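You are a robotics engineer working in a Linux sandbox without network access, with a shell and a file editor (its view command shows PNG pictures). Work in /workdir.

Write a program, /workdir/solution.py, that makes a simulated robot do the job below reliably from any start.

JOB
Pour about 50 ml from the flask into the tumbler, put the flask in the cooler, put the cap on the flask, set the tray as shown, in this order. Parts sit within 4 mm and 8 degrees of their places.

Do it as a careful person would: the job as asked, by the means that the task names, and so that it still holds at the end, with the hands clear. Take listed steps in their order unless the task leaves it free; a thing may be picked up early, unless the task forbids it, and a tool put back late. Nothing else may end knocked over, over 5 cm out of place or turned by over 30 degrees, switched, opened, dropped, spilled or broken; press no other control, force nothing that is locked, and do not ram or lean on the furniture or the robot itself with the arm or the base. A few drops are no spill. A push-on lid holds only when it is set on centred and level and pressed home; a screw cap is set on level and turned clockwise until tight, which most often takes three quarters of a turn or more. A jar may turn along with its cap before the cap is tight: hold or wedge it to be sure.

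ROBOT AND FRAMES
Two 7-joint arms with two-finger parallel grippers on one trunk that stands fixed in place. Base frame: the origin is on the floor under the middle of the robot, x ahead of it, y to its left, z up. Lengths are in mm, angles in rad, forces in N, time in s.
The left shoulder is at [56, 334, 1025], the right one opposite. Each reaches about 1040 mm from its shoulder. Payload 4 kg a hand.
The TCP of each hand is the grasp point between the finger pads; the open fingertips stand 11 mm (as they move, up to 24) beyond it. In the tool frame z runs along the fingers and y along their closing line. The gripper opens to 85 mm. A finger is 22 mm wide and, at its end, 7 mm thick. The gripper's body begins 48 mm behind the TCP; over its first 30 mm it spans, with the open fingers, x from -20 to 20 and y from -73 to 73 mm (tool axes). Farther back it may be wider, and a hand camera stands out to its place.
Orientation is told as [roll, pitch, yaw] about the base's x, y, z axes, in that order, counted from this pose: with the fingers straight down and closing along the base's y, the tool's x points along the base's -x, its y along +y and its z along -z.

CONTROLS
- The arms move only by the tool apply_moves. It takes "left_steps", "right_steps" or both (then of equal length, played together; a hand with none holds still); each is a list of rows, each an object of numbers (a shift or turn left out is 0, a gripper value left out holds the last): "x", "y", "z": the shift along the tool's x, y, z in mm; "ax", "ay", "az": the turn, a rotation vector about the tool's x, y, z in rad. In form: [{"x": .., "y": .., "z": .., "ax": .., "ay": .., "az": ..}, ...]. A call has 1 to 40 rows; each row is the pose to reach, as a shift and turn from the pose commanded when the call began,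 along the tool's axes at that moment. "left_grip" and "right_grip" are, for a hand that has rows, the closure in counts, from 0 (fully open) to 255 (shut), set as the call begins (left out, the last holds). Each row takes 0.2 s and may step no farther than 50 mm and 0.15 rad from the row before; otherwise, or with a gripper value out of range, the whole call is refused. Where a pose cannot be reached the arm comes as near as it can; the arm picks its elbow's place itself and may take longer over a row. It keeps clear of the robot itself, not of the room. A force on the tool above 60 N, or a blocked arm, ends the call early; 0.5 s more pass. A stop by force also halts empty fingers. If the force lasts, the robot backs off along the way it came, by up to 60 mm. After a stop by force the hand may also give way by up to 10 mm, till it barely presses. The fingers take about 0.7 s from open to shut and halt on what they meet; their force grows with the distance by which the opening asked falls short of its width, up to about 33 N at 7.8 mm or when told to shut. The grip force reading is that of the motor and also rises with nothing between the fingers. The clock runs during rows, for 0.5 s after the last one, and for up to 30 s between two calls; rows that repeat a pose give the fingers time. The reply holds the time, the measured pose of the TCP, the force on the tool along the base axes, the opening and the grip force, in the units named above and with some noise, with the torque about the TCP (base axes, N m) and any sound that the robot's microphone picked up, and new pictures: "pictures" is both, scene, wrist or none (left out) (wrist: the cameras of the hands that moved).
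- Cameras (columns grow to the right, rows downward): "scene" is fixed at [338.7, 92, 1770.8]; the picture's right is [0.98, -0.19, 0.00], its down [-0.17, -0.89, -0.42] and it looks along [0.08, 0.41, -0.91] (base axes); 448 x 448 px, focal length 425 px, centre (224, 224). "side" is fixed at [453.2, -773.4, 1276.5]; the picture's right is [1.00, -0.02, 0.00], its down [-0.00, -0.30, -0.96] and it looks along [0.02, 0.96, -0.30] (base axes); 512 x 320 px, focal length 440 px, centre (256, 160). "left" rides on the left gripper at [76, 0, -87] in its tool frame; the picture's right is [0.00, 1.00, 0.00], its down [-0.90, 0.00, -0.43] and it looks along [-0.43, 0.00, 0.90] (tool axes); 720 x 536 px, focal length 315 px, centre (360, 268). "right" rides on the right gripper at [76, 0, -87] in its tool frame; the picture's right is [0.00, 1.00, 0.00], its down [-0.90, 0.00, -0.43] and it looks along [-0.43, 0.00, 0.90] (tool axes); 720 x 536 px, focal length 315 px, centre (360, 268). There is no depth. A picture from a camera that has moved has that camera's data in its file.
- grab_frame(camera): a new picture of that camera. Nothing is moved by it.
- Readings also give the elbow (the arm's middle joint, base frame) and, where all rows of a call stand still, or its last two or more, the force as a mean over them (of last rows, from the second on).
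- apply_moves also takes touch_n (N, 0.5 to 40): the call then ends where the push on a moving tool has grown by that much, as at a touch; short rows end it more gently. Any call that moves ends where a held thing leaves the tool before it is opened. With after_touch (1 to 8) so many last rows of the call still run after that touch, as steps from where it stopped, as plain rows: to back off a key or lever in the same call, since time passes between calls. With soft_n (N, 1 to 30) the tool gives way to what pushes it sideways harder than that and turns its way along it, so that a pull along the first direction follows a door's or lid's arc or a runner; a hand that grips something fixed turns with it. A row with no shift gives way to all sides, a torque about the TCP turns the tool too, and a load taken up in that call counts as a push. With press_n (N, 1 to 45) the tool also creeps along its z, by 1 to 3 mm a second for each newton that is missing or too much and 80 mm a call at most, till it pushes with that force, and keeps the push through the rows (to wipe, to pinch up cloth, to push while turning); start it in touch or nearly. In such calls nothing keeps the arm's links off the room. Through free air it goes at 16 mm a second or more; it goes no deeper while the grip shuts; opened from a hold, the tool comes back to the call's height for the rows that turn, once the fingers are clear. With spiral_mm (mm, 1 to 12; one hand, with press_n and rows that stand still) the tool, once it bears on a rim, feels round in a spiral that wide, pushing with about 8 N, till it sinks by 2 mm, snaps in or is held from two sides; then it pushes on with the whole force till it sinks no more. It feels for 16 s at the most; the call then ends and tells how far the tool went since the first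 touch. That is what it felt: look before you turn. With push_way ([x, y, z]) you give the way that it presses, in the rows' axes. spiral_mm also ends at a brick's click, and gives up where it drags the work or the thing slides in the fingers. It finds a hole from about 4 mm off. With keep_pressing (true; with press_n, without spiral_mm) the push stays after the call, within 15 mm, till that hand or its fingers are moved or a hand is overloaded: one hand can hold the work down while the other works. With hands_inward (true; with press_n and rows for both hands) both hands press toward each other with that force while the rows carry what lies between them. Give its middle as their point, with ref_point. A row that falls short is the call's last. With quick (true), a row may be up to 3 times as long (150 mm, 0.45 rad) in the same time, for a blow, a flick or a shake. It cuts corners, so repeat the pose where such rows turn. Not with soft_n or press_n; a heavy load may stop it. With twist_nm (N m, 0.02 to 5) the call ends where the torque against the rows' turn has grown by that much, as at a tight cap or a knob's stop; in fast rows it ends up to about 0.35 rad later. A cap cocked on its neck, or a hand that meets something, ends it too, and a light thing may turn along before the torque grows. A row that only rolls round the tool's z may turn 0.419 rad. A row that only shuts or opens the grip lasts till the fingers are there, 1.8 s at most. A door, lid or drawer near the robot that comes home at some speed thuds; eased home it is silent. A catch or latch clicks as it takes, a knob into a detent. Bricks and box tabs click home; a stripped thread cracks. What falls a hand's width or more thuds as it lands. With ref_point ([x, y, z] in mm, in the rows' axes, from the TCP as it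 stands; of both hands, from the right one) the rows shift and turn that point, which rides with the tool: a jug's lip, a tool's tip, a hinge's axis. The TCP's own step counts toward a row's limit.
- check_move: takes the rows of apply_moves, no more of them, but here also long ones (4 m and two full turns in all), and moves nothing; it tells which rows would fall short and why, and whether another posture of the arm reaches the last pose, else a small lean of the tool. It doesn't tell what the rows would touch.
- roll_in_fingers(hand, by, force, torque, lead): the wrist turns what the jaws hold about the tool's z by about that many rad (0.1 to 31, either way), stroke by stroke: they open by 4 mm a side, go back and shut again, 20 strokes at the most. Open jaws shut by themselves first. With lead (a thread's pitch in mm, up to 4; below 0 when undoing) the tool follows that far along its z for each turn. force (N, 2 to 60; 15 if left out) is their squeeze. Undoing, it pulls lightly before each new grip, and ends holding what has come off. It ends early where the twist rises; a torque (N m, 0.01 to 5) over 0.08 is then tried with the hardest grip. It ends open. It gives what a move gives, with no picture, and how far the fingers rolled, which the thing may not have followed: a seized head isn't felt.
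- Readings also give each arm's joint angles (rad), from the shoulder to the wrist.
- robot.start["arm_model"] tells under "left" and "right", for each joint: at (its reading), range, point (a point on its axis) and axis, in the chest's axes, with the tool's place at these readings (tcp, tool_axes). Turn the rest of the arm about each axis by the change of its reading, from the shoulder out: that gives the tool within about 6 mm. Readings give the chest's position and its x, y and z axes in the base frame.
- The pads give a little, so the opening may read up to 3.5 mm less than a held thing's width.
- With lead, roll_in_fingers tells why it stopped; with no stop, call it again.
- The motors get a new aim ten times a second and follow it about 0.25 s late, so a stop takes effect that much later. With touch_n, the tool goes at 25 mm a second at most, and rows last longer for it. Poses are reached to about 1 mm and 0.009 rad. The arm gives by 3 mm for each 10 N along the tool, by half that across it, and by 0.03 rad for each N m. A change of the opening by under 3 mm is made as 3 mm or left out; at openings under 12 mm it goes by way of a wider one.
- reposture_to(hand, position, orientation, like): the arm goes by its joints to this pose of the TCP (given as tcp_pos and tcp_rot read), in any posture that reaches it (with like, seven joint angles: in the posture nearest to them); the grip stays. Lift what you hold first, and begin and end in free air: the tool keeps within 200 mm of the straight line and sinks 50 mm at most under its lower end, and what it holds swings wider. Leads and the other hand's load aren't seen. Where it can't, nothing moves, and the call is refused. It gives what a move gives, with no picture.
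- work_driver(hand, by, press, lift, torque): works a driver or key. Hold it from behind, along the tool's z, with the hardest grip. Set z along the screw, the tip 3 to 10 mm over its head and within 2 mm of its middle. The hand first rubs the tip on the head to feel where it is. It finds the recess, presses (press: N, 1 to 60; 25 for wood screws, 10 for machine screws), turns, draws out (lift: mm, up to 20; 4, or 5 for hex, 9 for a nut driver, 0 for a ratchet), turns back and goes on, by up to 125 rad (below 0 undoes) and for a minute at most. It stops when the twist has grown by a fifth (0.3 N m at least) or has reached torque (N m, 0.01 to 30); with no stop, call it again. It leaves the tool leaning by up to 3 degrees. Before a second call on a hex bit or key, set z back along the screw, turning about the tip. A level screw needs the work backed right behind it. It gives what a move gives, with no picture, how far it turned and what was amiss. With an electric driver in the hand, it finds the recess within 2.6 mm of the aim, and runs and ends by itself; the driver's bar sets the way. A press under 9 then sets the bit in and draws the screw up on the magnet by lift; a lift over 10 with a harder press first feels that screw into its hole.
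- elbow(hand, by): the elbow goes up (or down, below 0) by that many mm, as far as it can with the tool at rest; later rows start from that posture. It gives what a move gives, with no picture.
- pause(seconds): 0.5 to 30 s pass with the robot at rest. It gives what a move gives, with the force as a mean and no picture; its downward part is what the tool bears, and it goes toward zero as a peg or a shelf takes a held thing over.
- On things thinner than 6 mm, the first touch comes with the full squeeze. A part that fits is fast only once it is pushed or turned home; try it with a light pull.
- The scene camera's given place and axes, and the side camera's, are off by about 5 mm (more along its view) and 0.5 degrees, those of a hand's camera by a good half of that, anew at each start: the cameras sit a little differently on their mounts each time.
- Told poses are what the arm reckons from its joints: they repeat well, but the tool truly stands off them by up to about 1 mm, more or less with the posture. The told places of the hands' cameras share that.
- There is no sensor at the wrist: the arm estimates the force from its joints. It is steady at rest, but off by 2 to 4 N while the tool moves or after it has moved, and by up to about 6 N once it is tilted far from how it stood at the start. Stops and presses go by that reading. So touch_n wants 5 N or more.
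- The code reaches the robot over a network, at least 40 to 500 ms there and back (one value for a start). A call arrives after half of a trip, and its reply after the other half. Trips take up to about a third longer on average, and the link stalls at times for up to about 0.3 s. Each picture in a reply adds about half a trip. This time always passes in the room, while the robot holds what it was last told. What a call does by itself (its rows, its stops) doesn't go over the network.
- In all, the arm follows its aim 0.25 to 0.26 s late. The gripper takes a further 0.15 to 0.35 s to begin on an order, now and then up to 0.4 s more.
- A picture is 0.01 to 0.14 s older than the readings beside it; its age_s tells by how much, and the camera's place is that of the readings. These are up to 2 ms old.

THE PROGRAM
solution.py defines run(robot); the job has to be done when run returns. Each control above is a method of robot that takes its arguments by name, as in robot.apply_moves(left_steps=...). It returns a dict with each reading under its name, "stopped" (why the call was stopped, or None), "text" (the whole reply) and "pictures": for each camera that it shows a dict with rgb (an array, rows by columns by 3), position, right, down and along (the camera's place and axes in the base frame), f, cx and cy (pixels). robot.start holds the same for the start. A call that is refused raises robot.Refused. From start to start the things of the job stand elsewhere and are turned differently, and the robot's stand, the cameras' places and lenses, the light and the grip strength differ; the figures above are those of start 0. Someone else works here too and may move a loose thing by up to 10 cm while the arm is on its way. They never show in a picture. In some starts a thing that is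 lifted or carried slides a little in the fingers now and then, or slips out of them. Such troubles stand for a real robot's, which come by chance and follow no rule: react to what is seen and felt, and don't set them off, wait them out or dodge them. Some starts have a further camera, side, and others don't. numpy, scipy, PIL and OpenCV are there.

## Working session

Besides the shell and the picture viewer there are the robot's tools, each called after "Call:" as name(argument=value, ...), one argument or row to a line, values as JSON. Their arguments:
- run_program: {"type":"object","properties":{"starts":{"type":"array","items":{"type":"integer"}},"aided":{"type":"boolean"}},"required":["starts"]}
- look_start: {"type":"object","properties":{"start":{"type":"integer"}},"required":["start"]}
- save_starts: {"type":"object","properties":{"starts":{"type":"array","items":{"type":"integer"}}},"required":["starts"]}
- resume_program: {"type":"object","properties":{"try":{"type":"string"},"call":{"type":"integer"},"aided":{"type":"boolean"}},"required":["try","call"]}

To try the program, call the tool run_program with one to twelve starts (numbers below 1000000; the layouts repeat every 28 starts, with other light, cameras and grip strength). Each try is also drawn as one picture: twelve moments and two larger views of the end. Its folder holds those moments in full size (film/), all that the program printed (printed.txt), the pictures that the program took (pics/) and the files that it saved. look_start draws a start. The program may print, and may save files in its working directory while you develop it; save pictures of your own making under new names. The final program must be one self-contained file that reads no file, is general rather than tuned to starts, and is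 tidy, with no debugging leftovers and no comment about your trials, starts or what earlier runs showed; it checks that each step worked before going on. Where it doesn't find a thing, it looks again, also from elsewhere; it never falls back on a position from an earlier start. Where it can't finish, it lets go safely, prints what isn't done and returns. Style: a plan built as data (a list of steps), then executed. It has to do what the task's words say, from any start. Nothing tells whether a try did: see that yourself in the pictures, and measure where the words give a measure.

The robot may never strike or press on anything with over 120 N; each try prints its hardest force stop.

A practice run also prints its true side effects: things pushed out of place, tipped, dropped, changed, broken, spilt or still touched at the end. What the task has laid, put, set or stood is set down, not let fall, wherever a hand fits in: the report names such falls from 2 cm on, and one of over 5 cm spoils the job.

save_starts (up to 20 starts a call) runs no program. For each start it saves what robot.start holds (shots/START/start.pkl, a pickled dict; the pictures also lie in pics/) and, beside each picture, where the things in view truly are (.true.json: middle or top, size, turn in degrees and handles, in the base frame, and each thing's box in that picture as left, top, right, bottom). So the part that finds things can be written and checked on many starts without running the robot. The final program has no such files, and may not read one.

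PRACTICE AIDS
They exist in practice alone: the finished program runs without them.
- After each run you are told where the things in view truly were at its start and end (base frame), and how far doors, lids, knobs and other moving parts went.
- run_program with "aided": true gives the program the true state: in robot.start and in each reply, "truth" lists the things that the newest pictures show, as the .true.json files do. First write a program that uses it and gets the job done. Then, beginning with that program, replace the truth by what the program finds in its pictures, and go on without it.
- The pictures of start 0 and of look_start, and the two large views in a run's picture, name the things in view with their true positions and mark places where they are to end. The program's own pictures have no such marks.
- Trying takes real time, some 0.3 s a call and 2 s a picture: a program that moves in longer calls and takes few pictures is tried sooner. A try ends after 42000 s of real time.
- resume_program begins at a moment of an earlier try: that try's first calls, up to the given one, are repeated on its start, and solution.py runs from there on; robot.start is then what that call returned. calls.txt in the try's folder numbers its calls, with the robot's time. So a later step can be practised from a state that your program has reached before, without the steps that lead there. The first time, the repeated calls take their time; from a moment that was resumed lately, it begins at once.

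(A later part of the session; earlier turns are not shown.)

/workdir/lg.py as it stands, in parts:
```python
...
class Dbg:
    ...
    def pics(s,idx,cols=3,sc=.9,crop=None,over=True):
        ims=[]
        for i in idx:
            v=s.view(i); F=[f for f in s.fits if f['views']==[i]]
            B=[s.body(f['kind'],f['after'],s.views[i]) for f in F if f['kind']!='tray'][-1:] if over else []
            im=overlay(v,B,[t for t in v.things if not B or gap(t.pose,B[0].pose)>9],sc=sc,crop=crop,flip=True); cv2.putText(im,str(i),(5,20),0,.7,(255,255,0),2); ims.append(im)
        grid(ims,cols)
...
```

View /workdir/runs/010_start3/film.png

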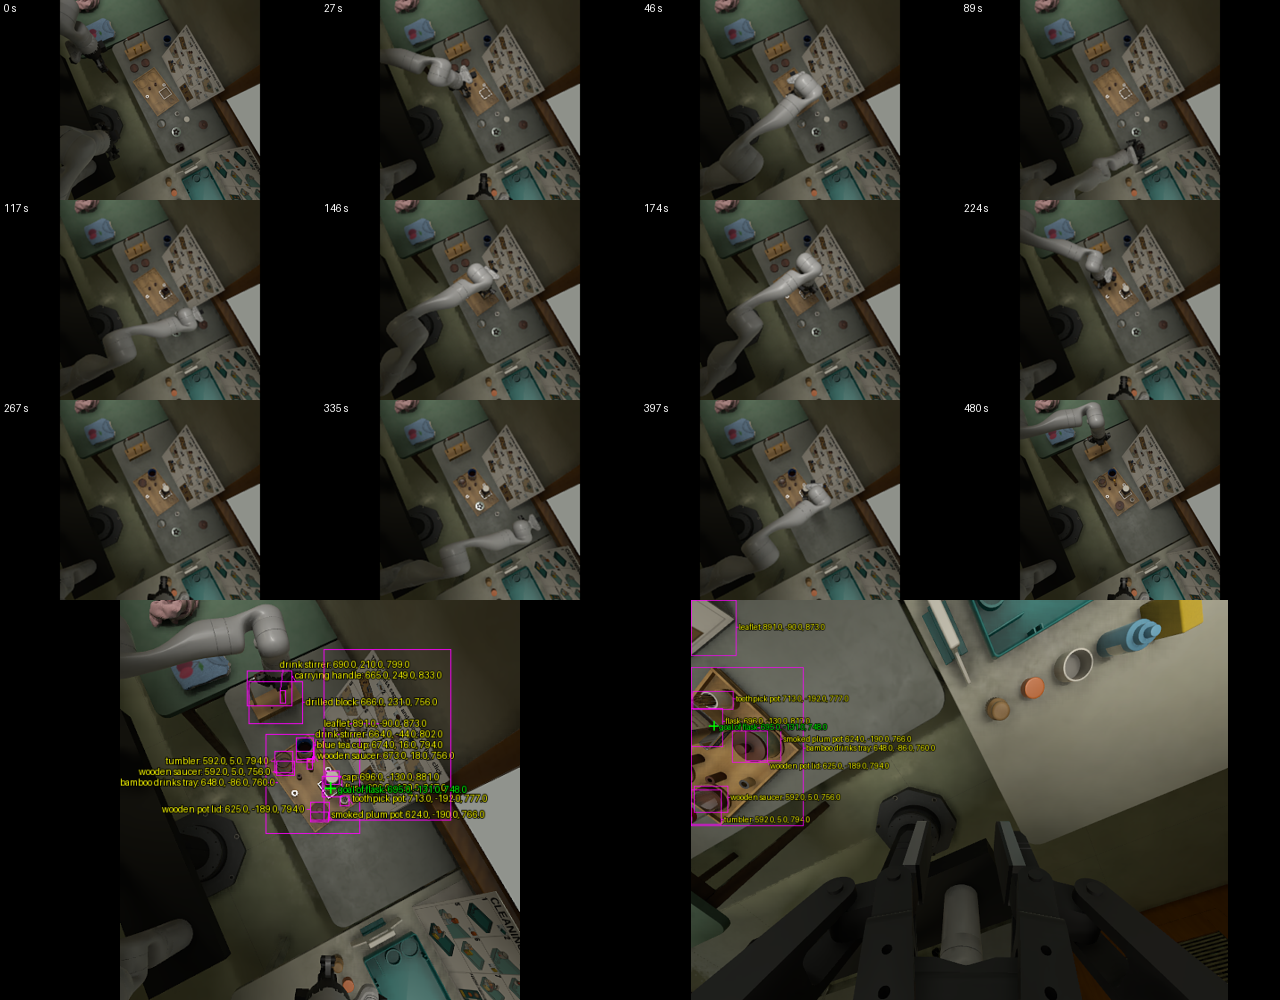

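```bash
cd /workdir && cat runs/006_start6/solution.py | tail -90; cat runs/006_start6/printed.txt | head -60; cat vw.py; python3 lg.py 010_start3 22 75
```

```text
import numpy as np, pickle, cv2
from scipy.spatial.transform import Rotation as Rot
R0=np.diag([-1.,1,-1])
CAM=np.array([76,0,-87.])
def rpy2R(r): return Rot.from_euler('xyz',r).as_matrix()@R0
def R2rpy(R): return Rot.from_matrix(R@R0).as_euler('xyz')
def Rz(a): return Rot.from_euler('z',a).as_matrix()
def Ry(a): return Rot.from_euler('y',a).as_matrix()
def Rx(a): return Rot.from_euler('x',a).as_matrix()
class B:
    def __init__(s,robot):
        s.r=robot; s.last=robot.start; s.n=0
    def pose(s,h): return np.array(s.last[h+'_tcp_pos']),rpy2R(s.last[h+'_tcp_rot'])
    def call(s,f,**k):
        r=getattr(s.r,f)(**k)
        if 'left_tcp_pos' in r or 'right_tcp_pos' in r: s.last={**s.last,**r}
        if r.get('stopped'): print('STOP',f,r['stopped'])
        return r
    def rows(s,h,p,R,step=40,astep=.12):
        p0,Rc=s.pose(h)
        d=Rc.T@(np.array(p)-p0); w=Rot.from_matrix(Rc.T@R).as_rotvec()
        n=int(max(1,np.ceil(np.linalg.norm(d)/step),np.ceil(np.linalg.norm(w)/astep)))
        return [dict(zip(['x','y','z','ax','ay','az'],map(float,np.r_[d,w]*(i+1)/n))) for i in range(n)]
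    def go(s,h,p,R=None,step=40,astep=.12,grip=None,**k):
        if R is None: R=s.pose(h)[1]
        while True:
            rows=s.rows(h,p,R,step,astep)
            kw={h+'_steps':rows[:40],**k}
            if grip is not None: kw[h+'_grip']=grip
            r=s.call('apply_moves',**kw)
            if len(rows)<=40 or r['stopped']: break
        e=np.linalg.norm(s.pose(h)[0]-p)
        if e>3: print('short by',round(e,1),h,np.round(p))
        return r
    def grip(s,h,g):
        return s.call('apply_moves',**{h+'_steps':[{}],h+'_grip':g})
    def snap(s,cam,name=None):
        r=s.r.grab_frame(camera=cam); P=r['pictures'][cam]
        if name:
            pickle.dump(dict(P=P,truth=r.get('truth'),st={k:v for k,v in s.last.items() if k not in('pictures','text','arm_model','truth')}),open(name+'.pkl','wb'))
        return P
    def look(s,h,target,dist,yaw,pitch):
        # pitch: angle of the view from straight down, toward yaw
        R=Rz(yaw)@Ry(-(pitch-0.4449))@R0
        al=R@np.array([-.4304,0,.9026])
        p=np.array(target)-al*dist-R@CAM
        return s.go(h,p,R)
def HR(heading,lean): return Rz(np.radians(heading))@Ry(-np.radians(lean))@np.diag([1.,-1,-1])
def rowsof(b,h,poses):
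    p0,Rc=b.pose(h)
    return [dict(zip(['x','y','z','ax','ay','az'],map(float,np.r_[Rc.T@(p-p0),Rot.from_matrix(Rc.T@R).as_rotvec()]))) for p,R in poses]
def path(b,h,poses,**k):
    for i in range(0,len(poses),16):
        r=b.call('apply_moves',**{h+'_steps':rowsof(b,h,poses[i:i+16])},**k)
    e=np.linalg.norm(b.pose(h)[0]-poses[-1][0])
    if e>2: print('path short',e)
    return r
def info(b,h,tag=''):
    l=b.last; print(tag,l['time_s'],l[h+'_tcp_pos'],'F',l[h+'_wrist_force'],'T',l[h+'_wrist_torque'],'w',l[h+'_grip_width'],l[h+'_grip_force'],'q',np.round(l[h+'_joint angles'],2).tolist(),'el',l[h+'_elbow'])
def tru(r,name): return [t for t in r['truth'] if t['name']==name]
def run(robot):
    b=B(robot); h='right'
    path(b,h,[(np.array([435+i*3,-325,1100.]),HR(180-i*209/32,0)) for i in range(1,33)]); info(b,h)
    R=HR(-29,45); g=np.array([556,-337.5,820.])
    b.go(h,g-R[:,2]*70+[0,0,110],R); info(b,h); b.snap(h,'f0')
    b.go(h,g-R[:,2]*70,R,grip=30); info(b,h); b.snap(h,'f1')
    b.go(h,g,R,step=20); b.snap(h,'f2')
    b.grip(h,255); info(b,h,'closed')
    b.go(h,g+[0,0,100],R,step=25); info(b,h); b.snap(h,'f3')
    b.look('left',[628,-246,790],260,-1.45,1.15); b.snap('left','fl')
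    lipl=np.array([12.5,0,58.]); tb=np.array([628,-246,808.]); hd=60
    def P(th,hd,up):
        Rf=Rz(np.radians(hd))@Ry(np.radians(th)); lip=tb+[0,0,up]-Rz(np.radians(hd))@[8,0,0]
        return lip-Rf@lipl,HR(hd,45-th)
    b.go(h,*P(45,hd,75),step=20,astep=.07); info(b,h); b.snap(h,'f4')
    path(b,h,[P(t,hd,75-(t-45)*4) for t in range(46,61)]); info(b,h)
    for th in range(62,86,2):
        path(b,h,[P(th-1,hd,15),P(th,hd,15)])
        r=b.call('pause',seconds=3)
        info(b,h,th); b.snap('left',f'p{th}'); print(tru(robot.grab_frame(camera='scene'),'flask'),[k for k in r if 'sound' in k or 'hear' in k])
        if th in(70,78): b.snap(h,f'ph{th}')
        if th==82: break
    print(r['text'])
    path(b,h,[P(t,hd,15+max(0,66-t)*3) for t in range(80,44,-3)]); b.snap(h,'f5'); b.snap('left','fl2')
    print(tru(robot.grab_frame(camera='left'),'tumbler'))
 7.9 [530.2, -325.4, 1100.6] F [0.6, -0.1, 0.4] T [-0.02, 0.11, -0.12] w 85.1 0.1 q [-0.28, 0.42, -0.47, 1.2, 0.18, 1.57, -0.66] el [220.9, -382.0, 1409.9]
 10.7 [512.7, -313.9, 980.0] F [0.2, -3.0, 0.9] T [0.23, 0.01, 0.23] w 85.1 0.1 q [0.29, 0.21, -0.17, 2.23, 1.34, 0.67, -2.06] el [144.1, -310.9, 1436.9]
 13.5 [513.2, -313.0, 869.3] F [-0.5, -2.1, 1.4] T [0.24, 0.08, 0.15] w 75.2 0.1 q [0.23, 0.53, -0.27, 2.35, 1.89, 0.78, -2.71] el [268.1, -287.1, 1388.1]
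closed 19.0 [555.3, -337.0, 820.5] F [0.0, -1.3, 0.9] T [0.16, 0.02, -0.06] w 48.1 42.4 q [0.13, 0.71, -0.25, 2.28, 2.12, 0.82, -2.83] el [331.9, -301.1, 1344.0]
 21.4 [556.1, -337.9, 919.0] F [0.0, -2.3, -0.8] T [0.37, 0.15, 0.14] w 48.1 42.3 q [0.16, 0.42, -0.19, 2.22, 1.71, 0.63, -2.36] el [227.8, -308.0, 1410.1]
 33.6 [599.5, -296.8, 851.7] F [-1.2, -0.5, -1.4] T [0.14, -0.22, -0.11] w 48.1 42.4 q [-0.4, 0.93, -0.91, 1.41, 0.76, 1.18, 0.44] el [364.8, -467.0, 1280.1]
 38.0 [596.4, -301.3, 804.3] F [0.6, 0.0, -1.2] T [0.15, -0.07, -0.13] w 48.1 42.5 q [-0.19, 1.04, -0.77, 1.28, 0.85, 1.35, 0.36] el [413.1, -406.0, 1241.1]
62 43.0 [595.3, -302.5, 807.6] F [-1.1, 0.2, -1.0] T [0.16, -0.24, -0.11] w 48.1 42.5 q [-0.17, 1.05, -0.76, 1.25, 0.84, 1.4, 0.37] el [417.0, -399.9, 1237.1]
[{'name': 'flask', 'centre': [590.0, -311.0, 801.0], 'size': [50.0, 50.0, 138.0], 'yaw': 60.0, 'tilt': 62, 'foot_top_z': [747.0, 856.0]}] []
64 49.1 [595.1, -303.4, 808.3] F [-0.7, 0.2, -2.6] T [0.01, -0.14, -0.17] w 48.1 42.0 q [-0.15, 1.06, -0.75, 1.23, 0.85, 1.42, 0.37] el [419.0, -390.9, 1234.8]
[{'name': 'flask', 'centre': [590.0, -313.0, 803.0], 'size': [50.0, 50.0, 138.0], 'yaw': 60.0, 'tilt': 64, 'foot_top_z': [750.0, 856.0]}] []
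66 55.2 [594.4, -302.6, 811.0] F [-0.9, -0.2, -1.2] T [0.05, -0.35, 0.01] w 48.1 41.8 q [-0.12, 1.07, -0.73, 1.19, 0.85, 1.47, 0.37] el [423.9, -380.9, 1230.9]
[{'name': 'flask', 'centre': [589.0, -312.0, 806.0], 'size': [50.0, 50.0, 138.0], 'yaw': 60.0, 'tilt': 66, 'foot_top_z': [755.0, 856.0]}] []
68 61.2 [595.1, -303.4, 813.1] F [-0.7, -0.6, -1.7] T [0.11, -0.17, -0.01] w 48.1 42.0 q [-0.09, 1.08, -0.72, 1.16, 0.85, 1.51, 0.38] el [427.0, -370.8, 1226.1]
[{'name': 'flask', 'centre': [590.0, -313.0, 808.0], 'size': [50.0, 50.0, 138.0], 'yaw': 60.0, 'tilt': 68, 'foot_top_z': [759.0, 857.0]}] []
70 67.4 [594.7, -304.3, 814.9] F [-1.6, 0.7, -1.1] T [-0.04, -0.27, -0.06] w 48.1 42.5 q [-0.07, 1.09, -0.7, 1.13, 0.86, 1.54, 0.38] el [430.0, -364.0, 1223.0]
[{'name': 'flask', 'centre': [589.0, -314.0, 810.0], 'size': [50.0, 50.0, 138.0], 'yaw': 60.0, 'tilt': 70, 'foot_top_z': [763.0, 857.0]}] []
72 74.1 [594.4, -303.6, 816.9] F [-1.0, -0.5, -1.5] T [0.02, -0.23, -0.17] w 48.1 42.0 q [-0.04, 1.1, -0.69, 1.1, 0.86, 1.59, 0.39] el [433.1, -352.8, 1216.9]
[{'name': 'flask', 'centre': [589.0, -314.0, 813.0], 'size': [50.0, 50.0, 138.0], 'yaw': 60.0, 'tilt': 72, 'foot_top_z': [768.0, 858.0]}] []
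74 80.1 [594.5, -304.2, 819.0] F [-0.2, -0.5, -0.9] T [-0.02, -0.06, -0.06] w 48.1 42.1 q [-0.02, 1.12, -0.67, 1.05, 0.86, 1.63, 0.4] el [436.9, -345.9, 1211.2]
[{'name': 'flask', 'centre': [589.0, -314.0, 815.0], 'size': [50.0, 50.0, 138.0], 'yaw': 61.0, 'tilt': 74, 'foot_top_z': [772.0, 858.0]}] []
76 86.1 [594.1, -304.4, 821.3] F [-0.2, -0.5, -1.1] T [0.09, -0.2, -0.16] w 48.1 42.0 q [-0.0, 1.13, -0.66, 1.04, 0.87, 1.65, 0.4] el [438.0, -336.9, 1209.1]
[{'name': 'flask', 'centre': [589.0, -314.0, 818.0], 'size': [50.0, 50.0, 138.0], 'yaw': 59.0, 'tilt': 76, 'foot_top_z': [776.0, 859.0]}] []
78 92.2 [594.6, -304.7, 823.2] F [-0.9, -0.2, -1.1] T [0.01, -0.16, -0.1] w 48.1 41.9 q [0.02, 1.14, -0.64, 1.0, 0.87, 1.7, 0.41] el [441.9, -328.1, 1201.9]
[{'name': 'flask', 'centre': [589.0, -315.0, 820.0], 'size': [50.0, 50.0, 138.0], 'yaw': 60.0, 'tilt': 78, 'foot_top_z': [781.0, 859.0]}] []
80 98.8 [594.2, -304.2, 824.9] F [0.0, -1.5, -1.4] T [0.2, -0.23, -0.09] w 48.1 42.1 q [0.05, 1.16, -0.62, 0.96, 0.88, 1.74, 0.42] el [445.0, -318.0, 1195.1]
[{'name': 'flask', 'centre': [589.0, -314.0, 822.0], 'size': [50.0, 50.0, 138.0], 'yaw': 59.0, 'tilt': 80, 'foot_top_z': [786.0, 859.0]}] []
82 104.9 [594.7, -304.1, 827.6] F [0.4, -0.7, -1.7] T [0.2, -0.04, -0.24] w 48.1 42.1 q [0.07, 1.18, -0.61, 0.92, 0.88, 1.77, 0.44] el [447.2, -310.9, 1188.9]
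[{'name': 'flask', 'centre': [589.0, -314.0, 825.0], 'size': [50.0, 50.0, 138.0], 'yaw': 62.0, 'tilt': 82, 'foot_top_z': [790.0, 860.0]}] []
time_s: 104.9
left_tcp_pos: [612.9, -123.7, 879.1]
left_tcp_rot: [0.0, -0.707, -1.45]
left_wrist_force: [-0.1, 0.1, 0.8]
left_mean force: [-0.04, 0.06, 0.73]
left_wrist_torque: [-0.02, 0.18, 0.4]
left_grip_width: 85.1
left_grip_force: 0.1
left_joint angles: [0.386, 0.894, -0.117, 1.276, -0.787, 0.726, -1.595]
left_elbow: [364.9, 212.0, 1289.1]
right_tcp_pos: [594.7, -304.1, 827.6]
right_tcp_rot: [-0.007, -0.641, -2.089]
right_wrist_force: [0.4, -0.7, -1.7]
right_mean force: [0.39, -0.75, -1.66]
right_wrist_torque: [0.2, -0.04, -0.24]
right_grip_width: 48.1
right_grip_force: 42.1
right_joint angles: [0.066, 1.178, -0.614, 0.923, 0.883, 1.773, 0.44]
right_elbow: [447.2, -310.9, 1188.9]
chest position: [-0.3, 0.0, 1024.7]
chest axes: [[1.0, 0.0, 0.0], [0.0, 1.0, 0.0], [0.0, 0.0, 1.0]]
[{'name': 'tumbler', 'centre': [628.0, -245.0, 774.0], 'size': [54.0, 53.0, 68.0], 'yaw': -86.0, 'tilt': 0, 'foot_top_z': [740.0, 808.0]}]
import sys,pickle,numpy as np,cv2
def L(f): return pickle.load(open(f,'rb'))
def enh(im,g=0.6):
    return (255*np.clip(im/255.*1.2,0,1)**g).astype(np.uint8)
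def show(files,out='tmp/v.png',cols=2,sc=1.3,flip=True):
    ims=[]
    for f in files:
        im=L(f)['P']['rgb'] if f.endswith('pkl') else cv2.imread(f)[...,::-1]
        im=enh(im)
        if flip: im=im[::-1,::-1]
        im=cv2.resize(np.ascontiguousarray(im),None,fx=sc,fy=sc,interpolation=cv2.INTER_CUBIC)
        cv2.putText(im,f.split('/')[-1],(5,20),0,0.6,(255,255,0),2)
        ims.append(im)
    while len(ims)%cols: ims.append(ims[0]*0)
    cv2.imwrite(out,np.vstack([np.hstack(ims[i:i+cols]) for i in range(0,len(ims),cols)])[...,::-1])
if __name__=='__main__': show(sys.argv[4:],sys.argv[1],int(sys.argv[2]),float(sys.argv[3]))
22 r survey/look view[9]
23 r take/go  {'right_grip': 70} [ 616.7 -473.9  913.5] w62.3 F[-0.3, 1.5, -1.3] 
24 r run/take view[10] flask 0.50 [ 1.3 -1.8  0. ] 1.1d
25 r take/move   [ 616.8 -476.3  913.6] w62.3 F[0.4, 1.1, -1.0] 
26 r take/move  {'touch_n': 8} [ 617.  -476.5  819. ] w62.3 F[0.4, 2.1, -0.6] 
27 r run/take view[11] flask 0.43 [ 0.3  0.2 -0.1] 0.8d
28 r take/grip  {'right_grip': 254} [ 616.8 -476.4  819.3] w48.4 F[0.3, 1.8, -0.5] 
29 r take/watch view[12] flask 0.24 [ 0.1 -0.2 -0. ] 0.0d flask 0.43 [-1.8  0.6 -3.8] 2.0d
30 r take/move   [ 617.7 -476.   837.2] w48.4 F[-0.1, 1.1, -3.6] 
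31 r seat/go   [ 692.  -131.4  875. ] w48.4 F[0.3, 1.7, -2.9] 
32 r seat/watch view[13] flask 0.37 [0.4 0.4 0.1] 0.1d flask 0.41 [-5.3  0.4 -3.4] 2.8d tray 0.67 [-0.1  0.2  0. ] 0.0d
33 r seat/move   [ 691.7 -131.9  867.7] w48.4 F[0.6, 2.6, -3.4] 
34 r seat/watch view[14] flask 0.37 [0.1 0.3 0.2] 0.1d flask 0.43 [-6.  -0.5 -5.9] 4.1d tray 0.71 [-0.1 -0.   0.1] 0.0d
35 r seat/move   [ 692.  -131.3  864.7] w48.4 F[0.2, 2.6, -3.2] 
36 r seat/move  {'touch_n': 6} [ 692.5 -131.2  829.7] w48.4 F[1.2, 1.3, -3.4] 
37 r seat/watch view[15] flask 0.44 [-0.3  0.   0. ] 0.0d flask 0.44 [-2.8 -0.4  0.5] 0.5d
38 r seat/grip  {'right_grip': 82} [ 692.7 -131.6  829.9] w57.7 F[0.0, 1.8, -1.1] 
39 r seat/move   [ 692.2 -131.6  925.4] w57.7 F[0.8, 1.5, -1.7] 
40 r run/seat view[16] flask 0.51 [ 0.2  0.7 -0. ] 0.4d
41 r take/go  {'right_grip': 109} [ 741.4 -344.7  795.1] w48.4 F[0.1, -1.4, -0.4] 
42 r run/take view[17] cap 0.62 [0.4 0.2 0. ] 0.0d
43 r take/move   [ 742.  -343.9  795.7] w48.4 F[0.2, -0.2, -1.2] 
44 r take/move  {'touch_n': 8} [ 741.4 -343.8  768.5] w48.4 F[-0.3, -0.1, -0.1] 
45 r run/take view[18] cap 0.64 [0.  0.5 0.1] 0.0d
46 r take/grip  {'right_grip': 254} [ 741.9 -344.2  769. ] w36.9 F[1.7, 0.1, 1.4] 
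47 r take/watch view[19] cap 0.63 [-0.4  0.5  0.1] 0.1d cap 0.67 [-0.7  0.7 -0.4] 0.5d
48 r take/move   [ 741.7 -344.   786.4] w36.9 F[0.1, -0.2, -1.4] 
49 r seat/go   [ 694.6 -130.2  925.7] w36.9 F[0.8, 1.0, -1.6] 
50 r seat/watch view[20] cap 0.53 [ 0.  -0.1 -0.2] 0.1d cap 0.64 [-0.2  0.1 -1. ] 0.9d tray 0.86 [ 0.1  0.1 -0.3] 0.0d
51 r seat/move   [ 695.  -129.8  919. ] w36.9 F[0.1, 1.7, -0.6] 
52 r seat/watch view[21] cap 0.69 [-0.1 -0.1  0.2] 0.1d cap 0.70 [ 0.  -0.1  0.6] 0.2d tray 0.85 [ 0.1 -0.1  0.1] 0.0d
53 r seat/move   [ 695.  -129.6  915.9] w36.9 F[-0.3, -0.7, -1.6] 
54 r seat/move  {'touch_n': 6} [ 695.8 -129.4  915.4] w36.9 F[0.1, -0.4, -0.4] {'stopped': "stopped in row 6 (right hand): the force on the tool changed by as much as was asked; the commanded pose now lies on the row's line, as far along as the tool got", 'stopped in row 6 (right hand)': "the force on the tool changed by as much as was asked; the commanded pose now lies on the row's line, as far along as the tool got"}
55 r seat/watch view[22] cap 0.70 [ 0.4  0.1 -0.2] 0.2d cap 0.69 [ 0.5  0.1 -0.3] 0.9d
56 r seat/move   [ 694.3 -130.1  918.1] w36.9 F[0.5, -1.0, -1.1] 
57 r seat/watch view[23] cap 0.71 [-0.2 -0.1  0.2] 0.1d cap 0.71 [-0.2 -0.1  0.4] 0.2d tray 0.85 [-0.1 -0.   0.1] 0.0d
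58 r seat/move   [ 694.3 -130.3  919.1] w36.9 F[-0.6, -0.5, -1.3] 
59 r seat/watch view[24] cap 0.72 [ 0.1 -0.   0. ] 0.1d cap 0.71 [0.3 0.  0.3] 0.4d tray 0.85 [ 0.  -0.  -0.1] 0.0d
60 r seat/move   [ 694.4 -130.1  915.6] w36.9 F[1.1, -0.2, -0.9] 
61 r seat/move  {'touch_n': 6} [ 694.8 -130.   914.9] w36.9 F[0.5, -0.4, -1.6] {'stopped': "stopped in row 6 (right hand): the force on the tool changed by as much as was asked; the commanded pose now lies on the row's line, as far along as the tool got", 'stopped in row 6 (right hand)': "the force on the tool changed by as much as was asked; the commanded pose now lies on the row's line, as far along as the tool got"}
62 r seat/watch view[25] cap 0.70 [ 0.1  0.2 -0. ] 0.1d cap 0.71 [0.2 0.2 0. ] 0.3d
63 r seat/move   [ 695.1 -130.7  919.8] w36.9 F[0.0, -0.5, -0.1] 
64 r seat/watch view[26] cap 0.66 [-0.1  0.1 -0.1] 0.0d cap 0.66 [-0.2  0.1 -0.3] 0.1d tray 0.86 [0.1 0.1 0.2] 0.0d
65 r seat/move   [ 694.9 -130.5  919.6] w36.9 F[-0.1, -0.4, -0.1] 
66 r seat/watch view[27] cap 0.65 [ 0.1 -0.2 -0. ] 0.0d cap 0.65 [ 0.  -0.2 -0.1] 0.3d tray 0.85 [ 0.1 -0.   0. ] 0.0d
67 r seat/move   [ 695.5 -129.3  915.8] w36.9 F[-1.1, -0.6, -1.1] 
68 r seat/move  {'touch_n': 6} [ 695.7 -129.9  903. ] w36.9 F[0.6, -1.5, 3.3] 
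69 r seat/watch view[28] cap 0.72 [-0.1 -0.   0.1] 0.0d cap 0.72 [-0.1 -0.   0.1] 0.1d
70 r seat/grip  {'right_grip': 121} [ 695.5 -130.   903.1] w45.0 F[0.9, -1.6, -1.3] 
71 r seat/move   [ 694.8 -129.8  926.1] w45.0 F[0.0, -0.5, -1.6] 
72 r run/seat view[29] cap 0.66 [-0.  -0.2 -0. ] 0.0d
73 r press/grip  {'right_grip': 254} [ 694.7 -129.9  925.6] w0.0 F[0.0, -0.5, -1.6] 
74 r press/go   [ 695.  -129.5  925.2] w0.0 F[0.2, 0.1, -0.7] 
```

```bash
cd /workdir && python3 vw.py tmp/v.png 3 0.9 runs/006_start6/{f3,f4,ph70,ph78,f5,fl,p78,p82,fl2}.pkl
```

```text
(no output)
```

View /workdir/tmp/v.png

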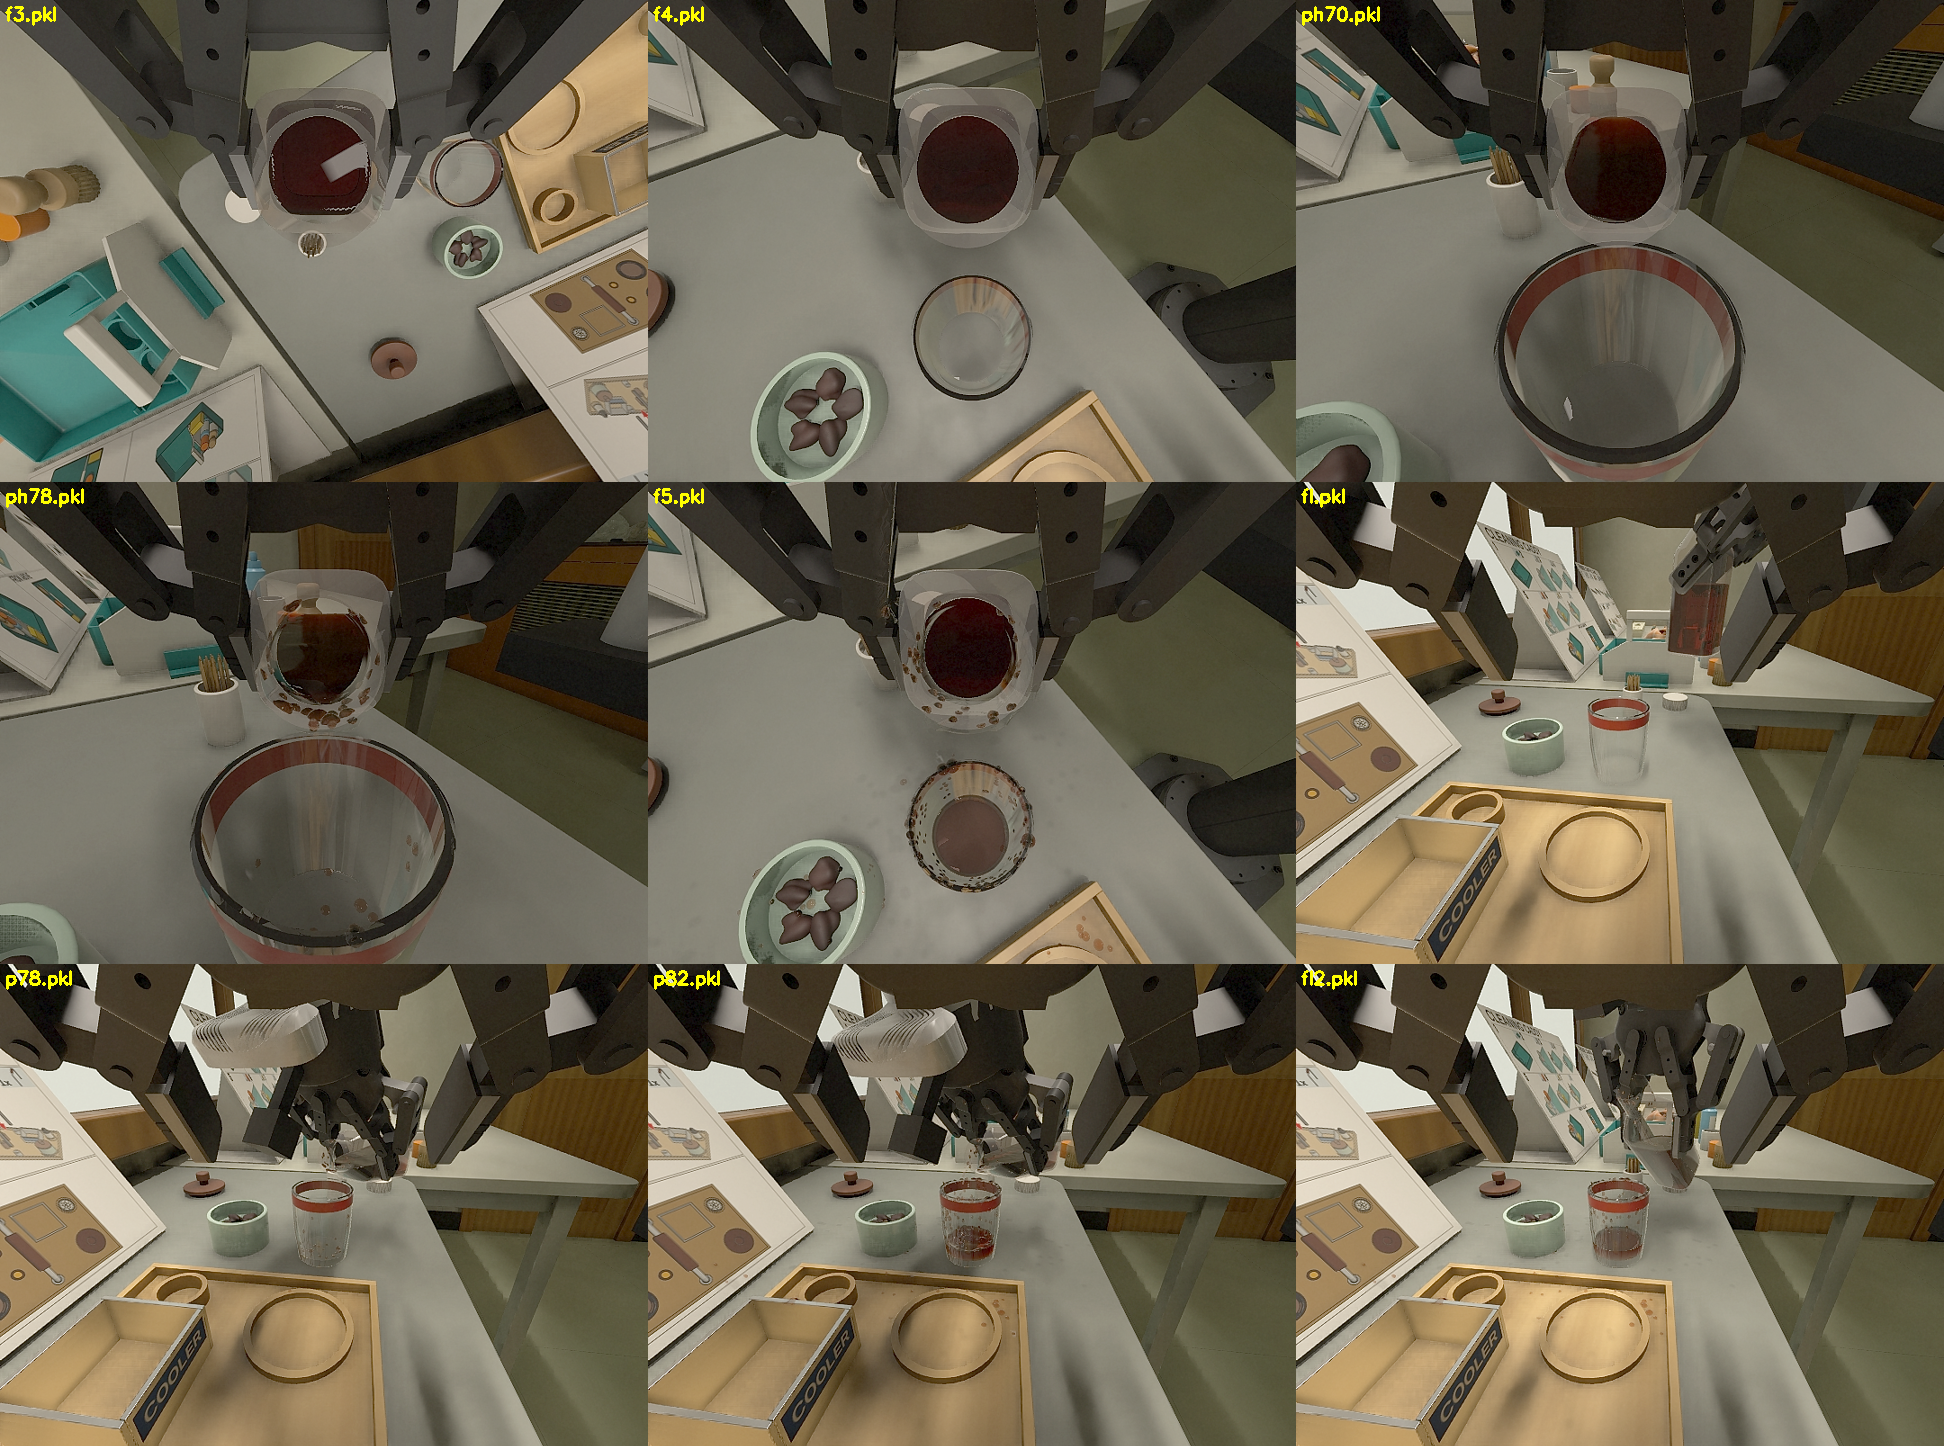

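```bash
cd /workdir && python3 lg.py 010_start3 74 84 | cut -c1-260; python3 - <<'E'
from lg import *
D=Dbg('010_start3')
for e in D.log:
    if 'press' in e['by'] and e['n']>100: print(e['n'],e['control'],e['opt'],e['pose'][:3,3],e['force'],e['extra'].get('heard'),e['tail'] if 'press_n' in e['opt'] else '')
for e in D.log:
    if e['extra'].get('heard') or e['extra'].get('stopped'): print(e['n'],e['by'][-3:],e['extra'].get('heard'),str(e['extra'].get('stopped'))[:60])
E
sed -n 1,12p runs/010_start3/calls.txt | cut -c1-200; grep -n press_n runs/010_start3/calls.txt | cut -c1-200
```

```text
74 r press/go   [ 695.  -129.5  925.2] w0.0 F[0.2, 0.1, -0.7] 
75 r press/move  {'touch_n': 6} [ 695.4 -129.5  914.2] w0.0 F[-0.1, -1.8, 3.6] 
76 r run/press  {'press_n': 15} [ 695.6 -129.8  913.1] w0.0 F[-1.9, -2.7, 15.0] {'heard': 'snap'}
77 r run/press  {'press_n': 30} [ 697.3 -129.2  913. ] w0.0 F[-4.7, -2.3, 29.9] 
78 r run/press  {'press_n': 45} [ 698.1 -129.1  913. ] w0.0 F[-8.0, -3.7, 45.0] 
79 r press/move   [ 696.5 -129.6  913.1] w0.0 F[-0.9, -0.7, 5.3] 
80 r press/grip  {'right_grip': 76} [ 696.3 -129.6  912.8] w60.1 F[0.1, -1.2, -0.3] 
81 r run/press view[30] cap 0.69 [ 1.3  0.3 -0.1] 0.0d
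82 r go/go   [ 460.9 -543.5 1132.9] w60.1 F[0.3, -1.4, -2.6] 
83 l take/go  {'left_grip': 48} [674.8 129.  790.7] w69.1 F[-0.5, 0.9, 0.7] 
192 apply_moves {'right_grip': 254} [ 623.7 -190.4  848.6] [-1.0, 1.2, -0.8] None 
193 apply_moves {} [ 622.8 -191.2  844.9] [-1.0, 0.1, -1.1] None 
194 apply_moves {'touch_n': 6} [ 623.2 -190.   833.2] [-0.6, -1.5, 0.3] None 
195 apply_moves {'press_n': 15} [ 623.4 -189.9  833.1] [-6.2, -2.8, 15.0] None []
196 apply_moves {'press_n': 30} [ 624.3 -190.   832.9] [-9.8, -3.7, 31.2] None []
197 apply_moves {'press_n': 45} [ 624.8 -189.6  833. ] [-14.3, -5.1, 45.0] None []
198 apply_moves {} [ 623.5 -190.3  837.6] [-1.2, -0.6, -1.1] None 
199 apply_moves {'right_grip': 76} [ 623.4 -190.3  837.4] [-1.2, -0.6, -1.1] None 
200 grab_frame {'camera': 'right'} [ 623.4 -190.3  837.4] [-1.2, -0.6, -1.1] None 
54 ['move', 'follow', 'play'] None stopped in row 6 (right hand): the force on the tool changed
61 ['move', 'follow', 'play'] None stopped in row 6 (right hand): the force on the tool changed
76 ['run', 'press', 'play'] snap None
189 ['seat', 'grip', 'play'] snap None
194 ['move', 'follow', 'play'] None stopped in row 10 (right hand): the force on the tool change
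1 7.8 s reposture_to
2 15.8 s reposture_to
3 16.0 s grab_frame
4 26.7 s apply_moves
5 26.9 s grab_frame
6 29.2 s apply_moves
7 29.5 s grab_frame
8 31.8 s apply_moves
9 32.0 s grab_frame
10 34.5 s apply_moves
11 34.8 s grab_frame
12 38.3 s apply_moves
```

```bash
cd /workdir && python3 - <<'E'
from lg import *
D=Dbg('010_start3')
D.pics([10,11,12,13,15,16,21,22,28],3,0.9,over=False)
E
```

```text
(no output)
```

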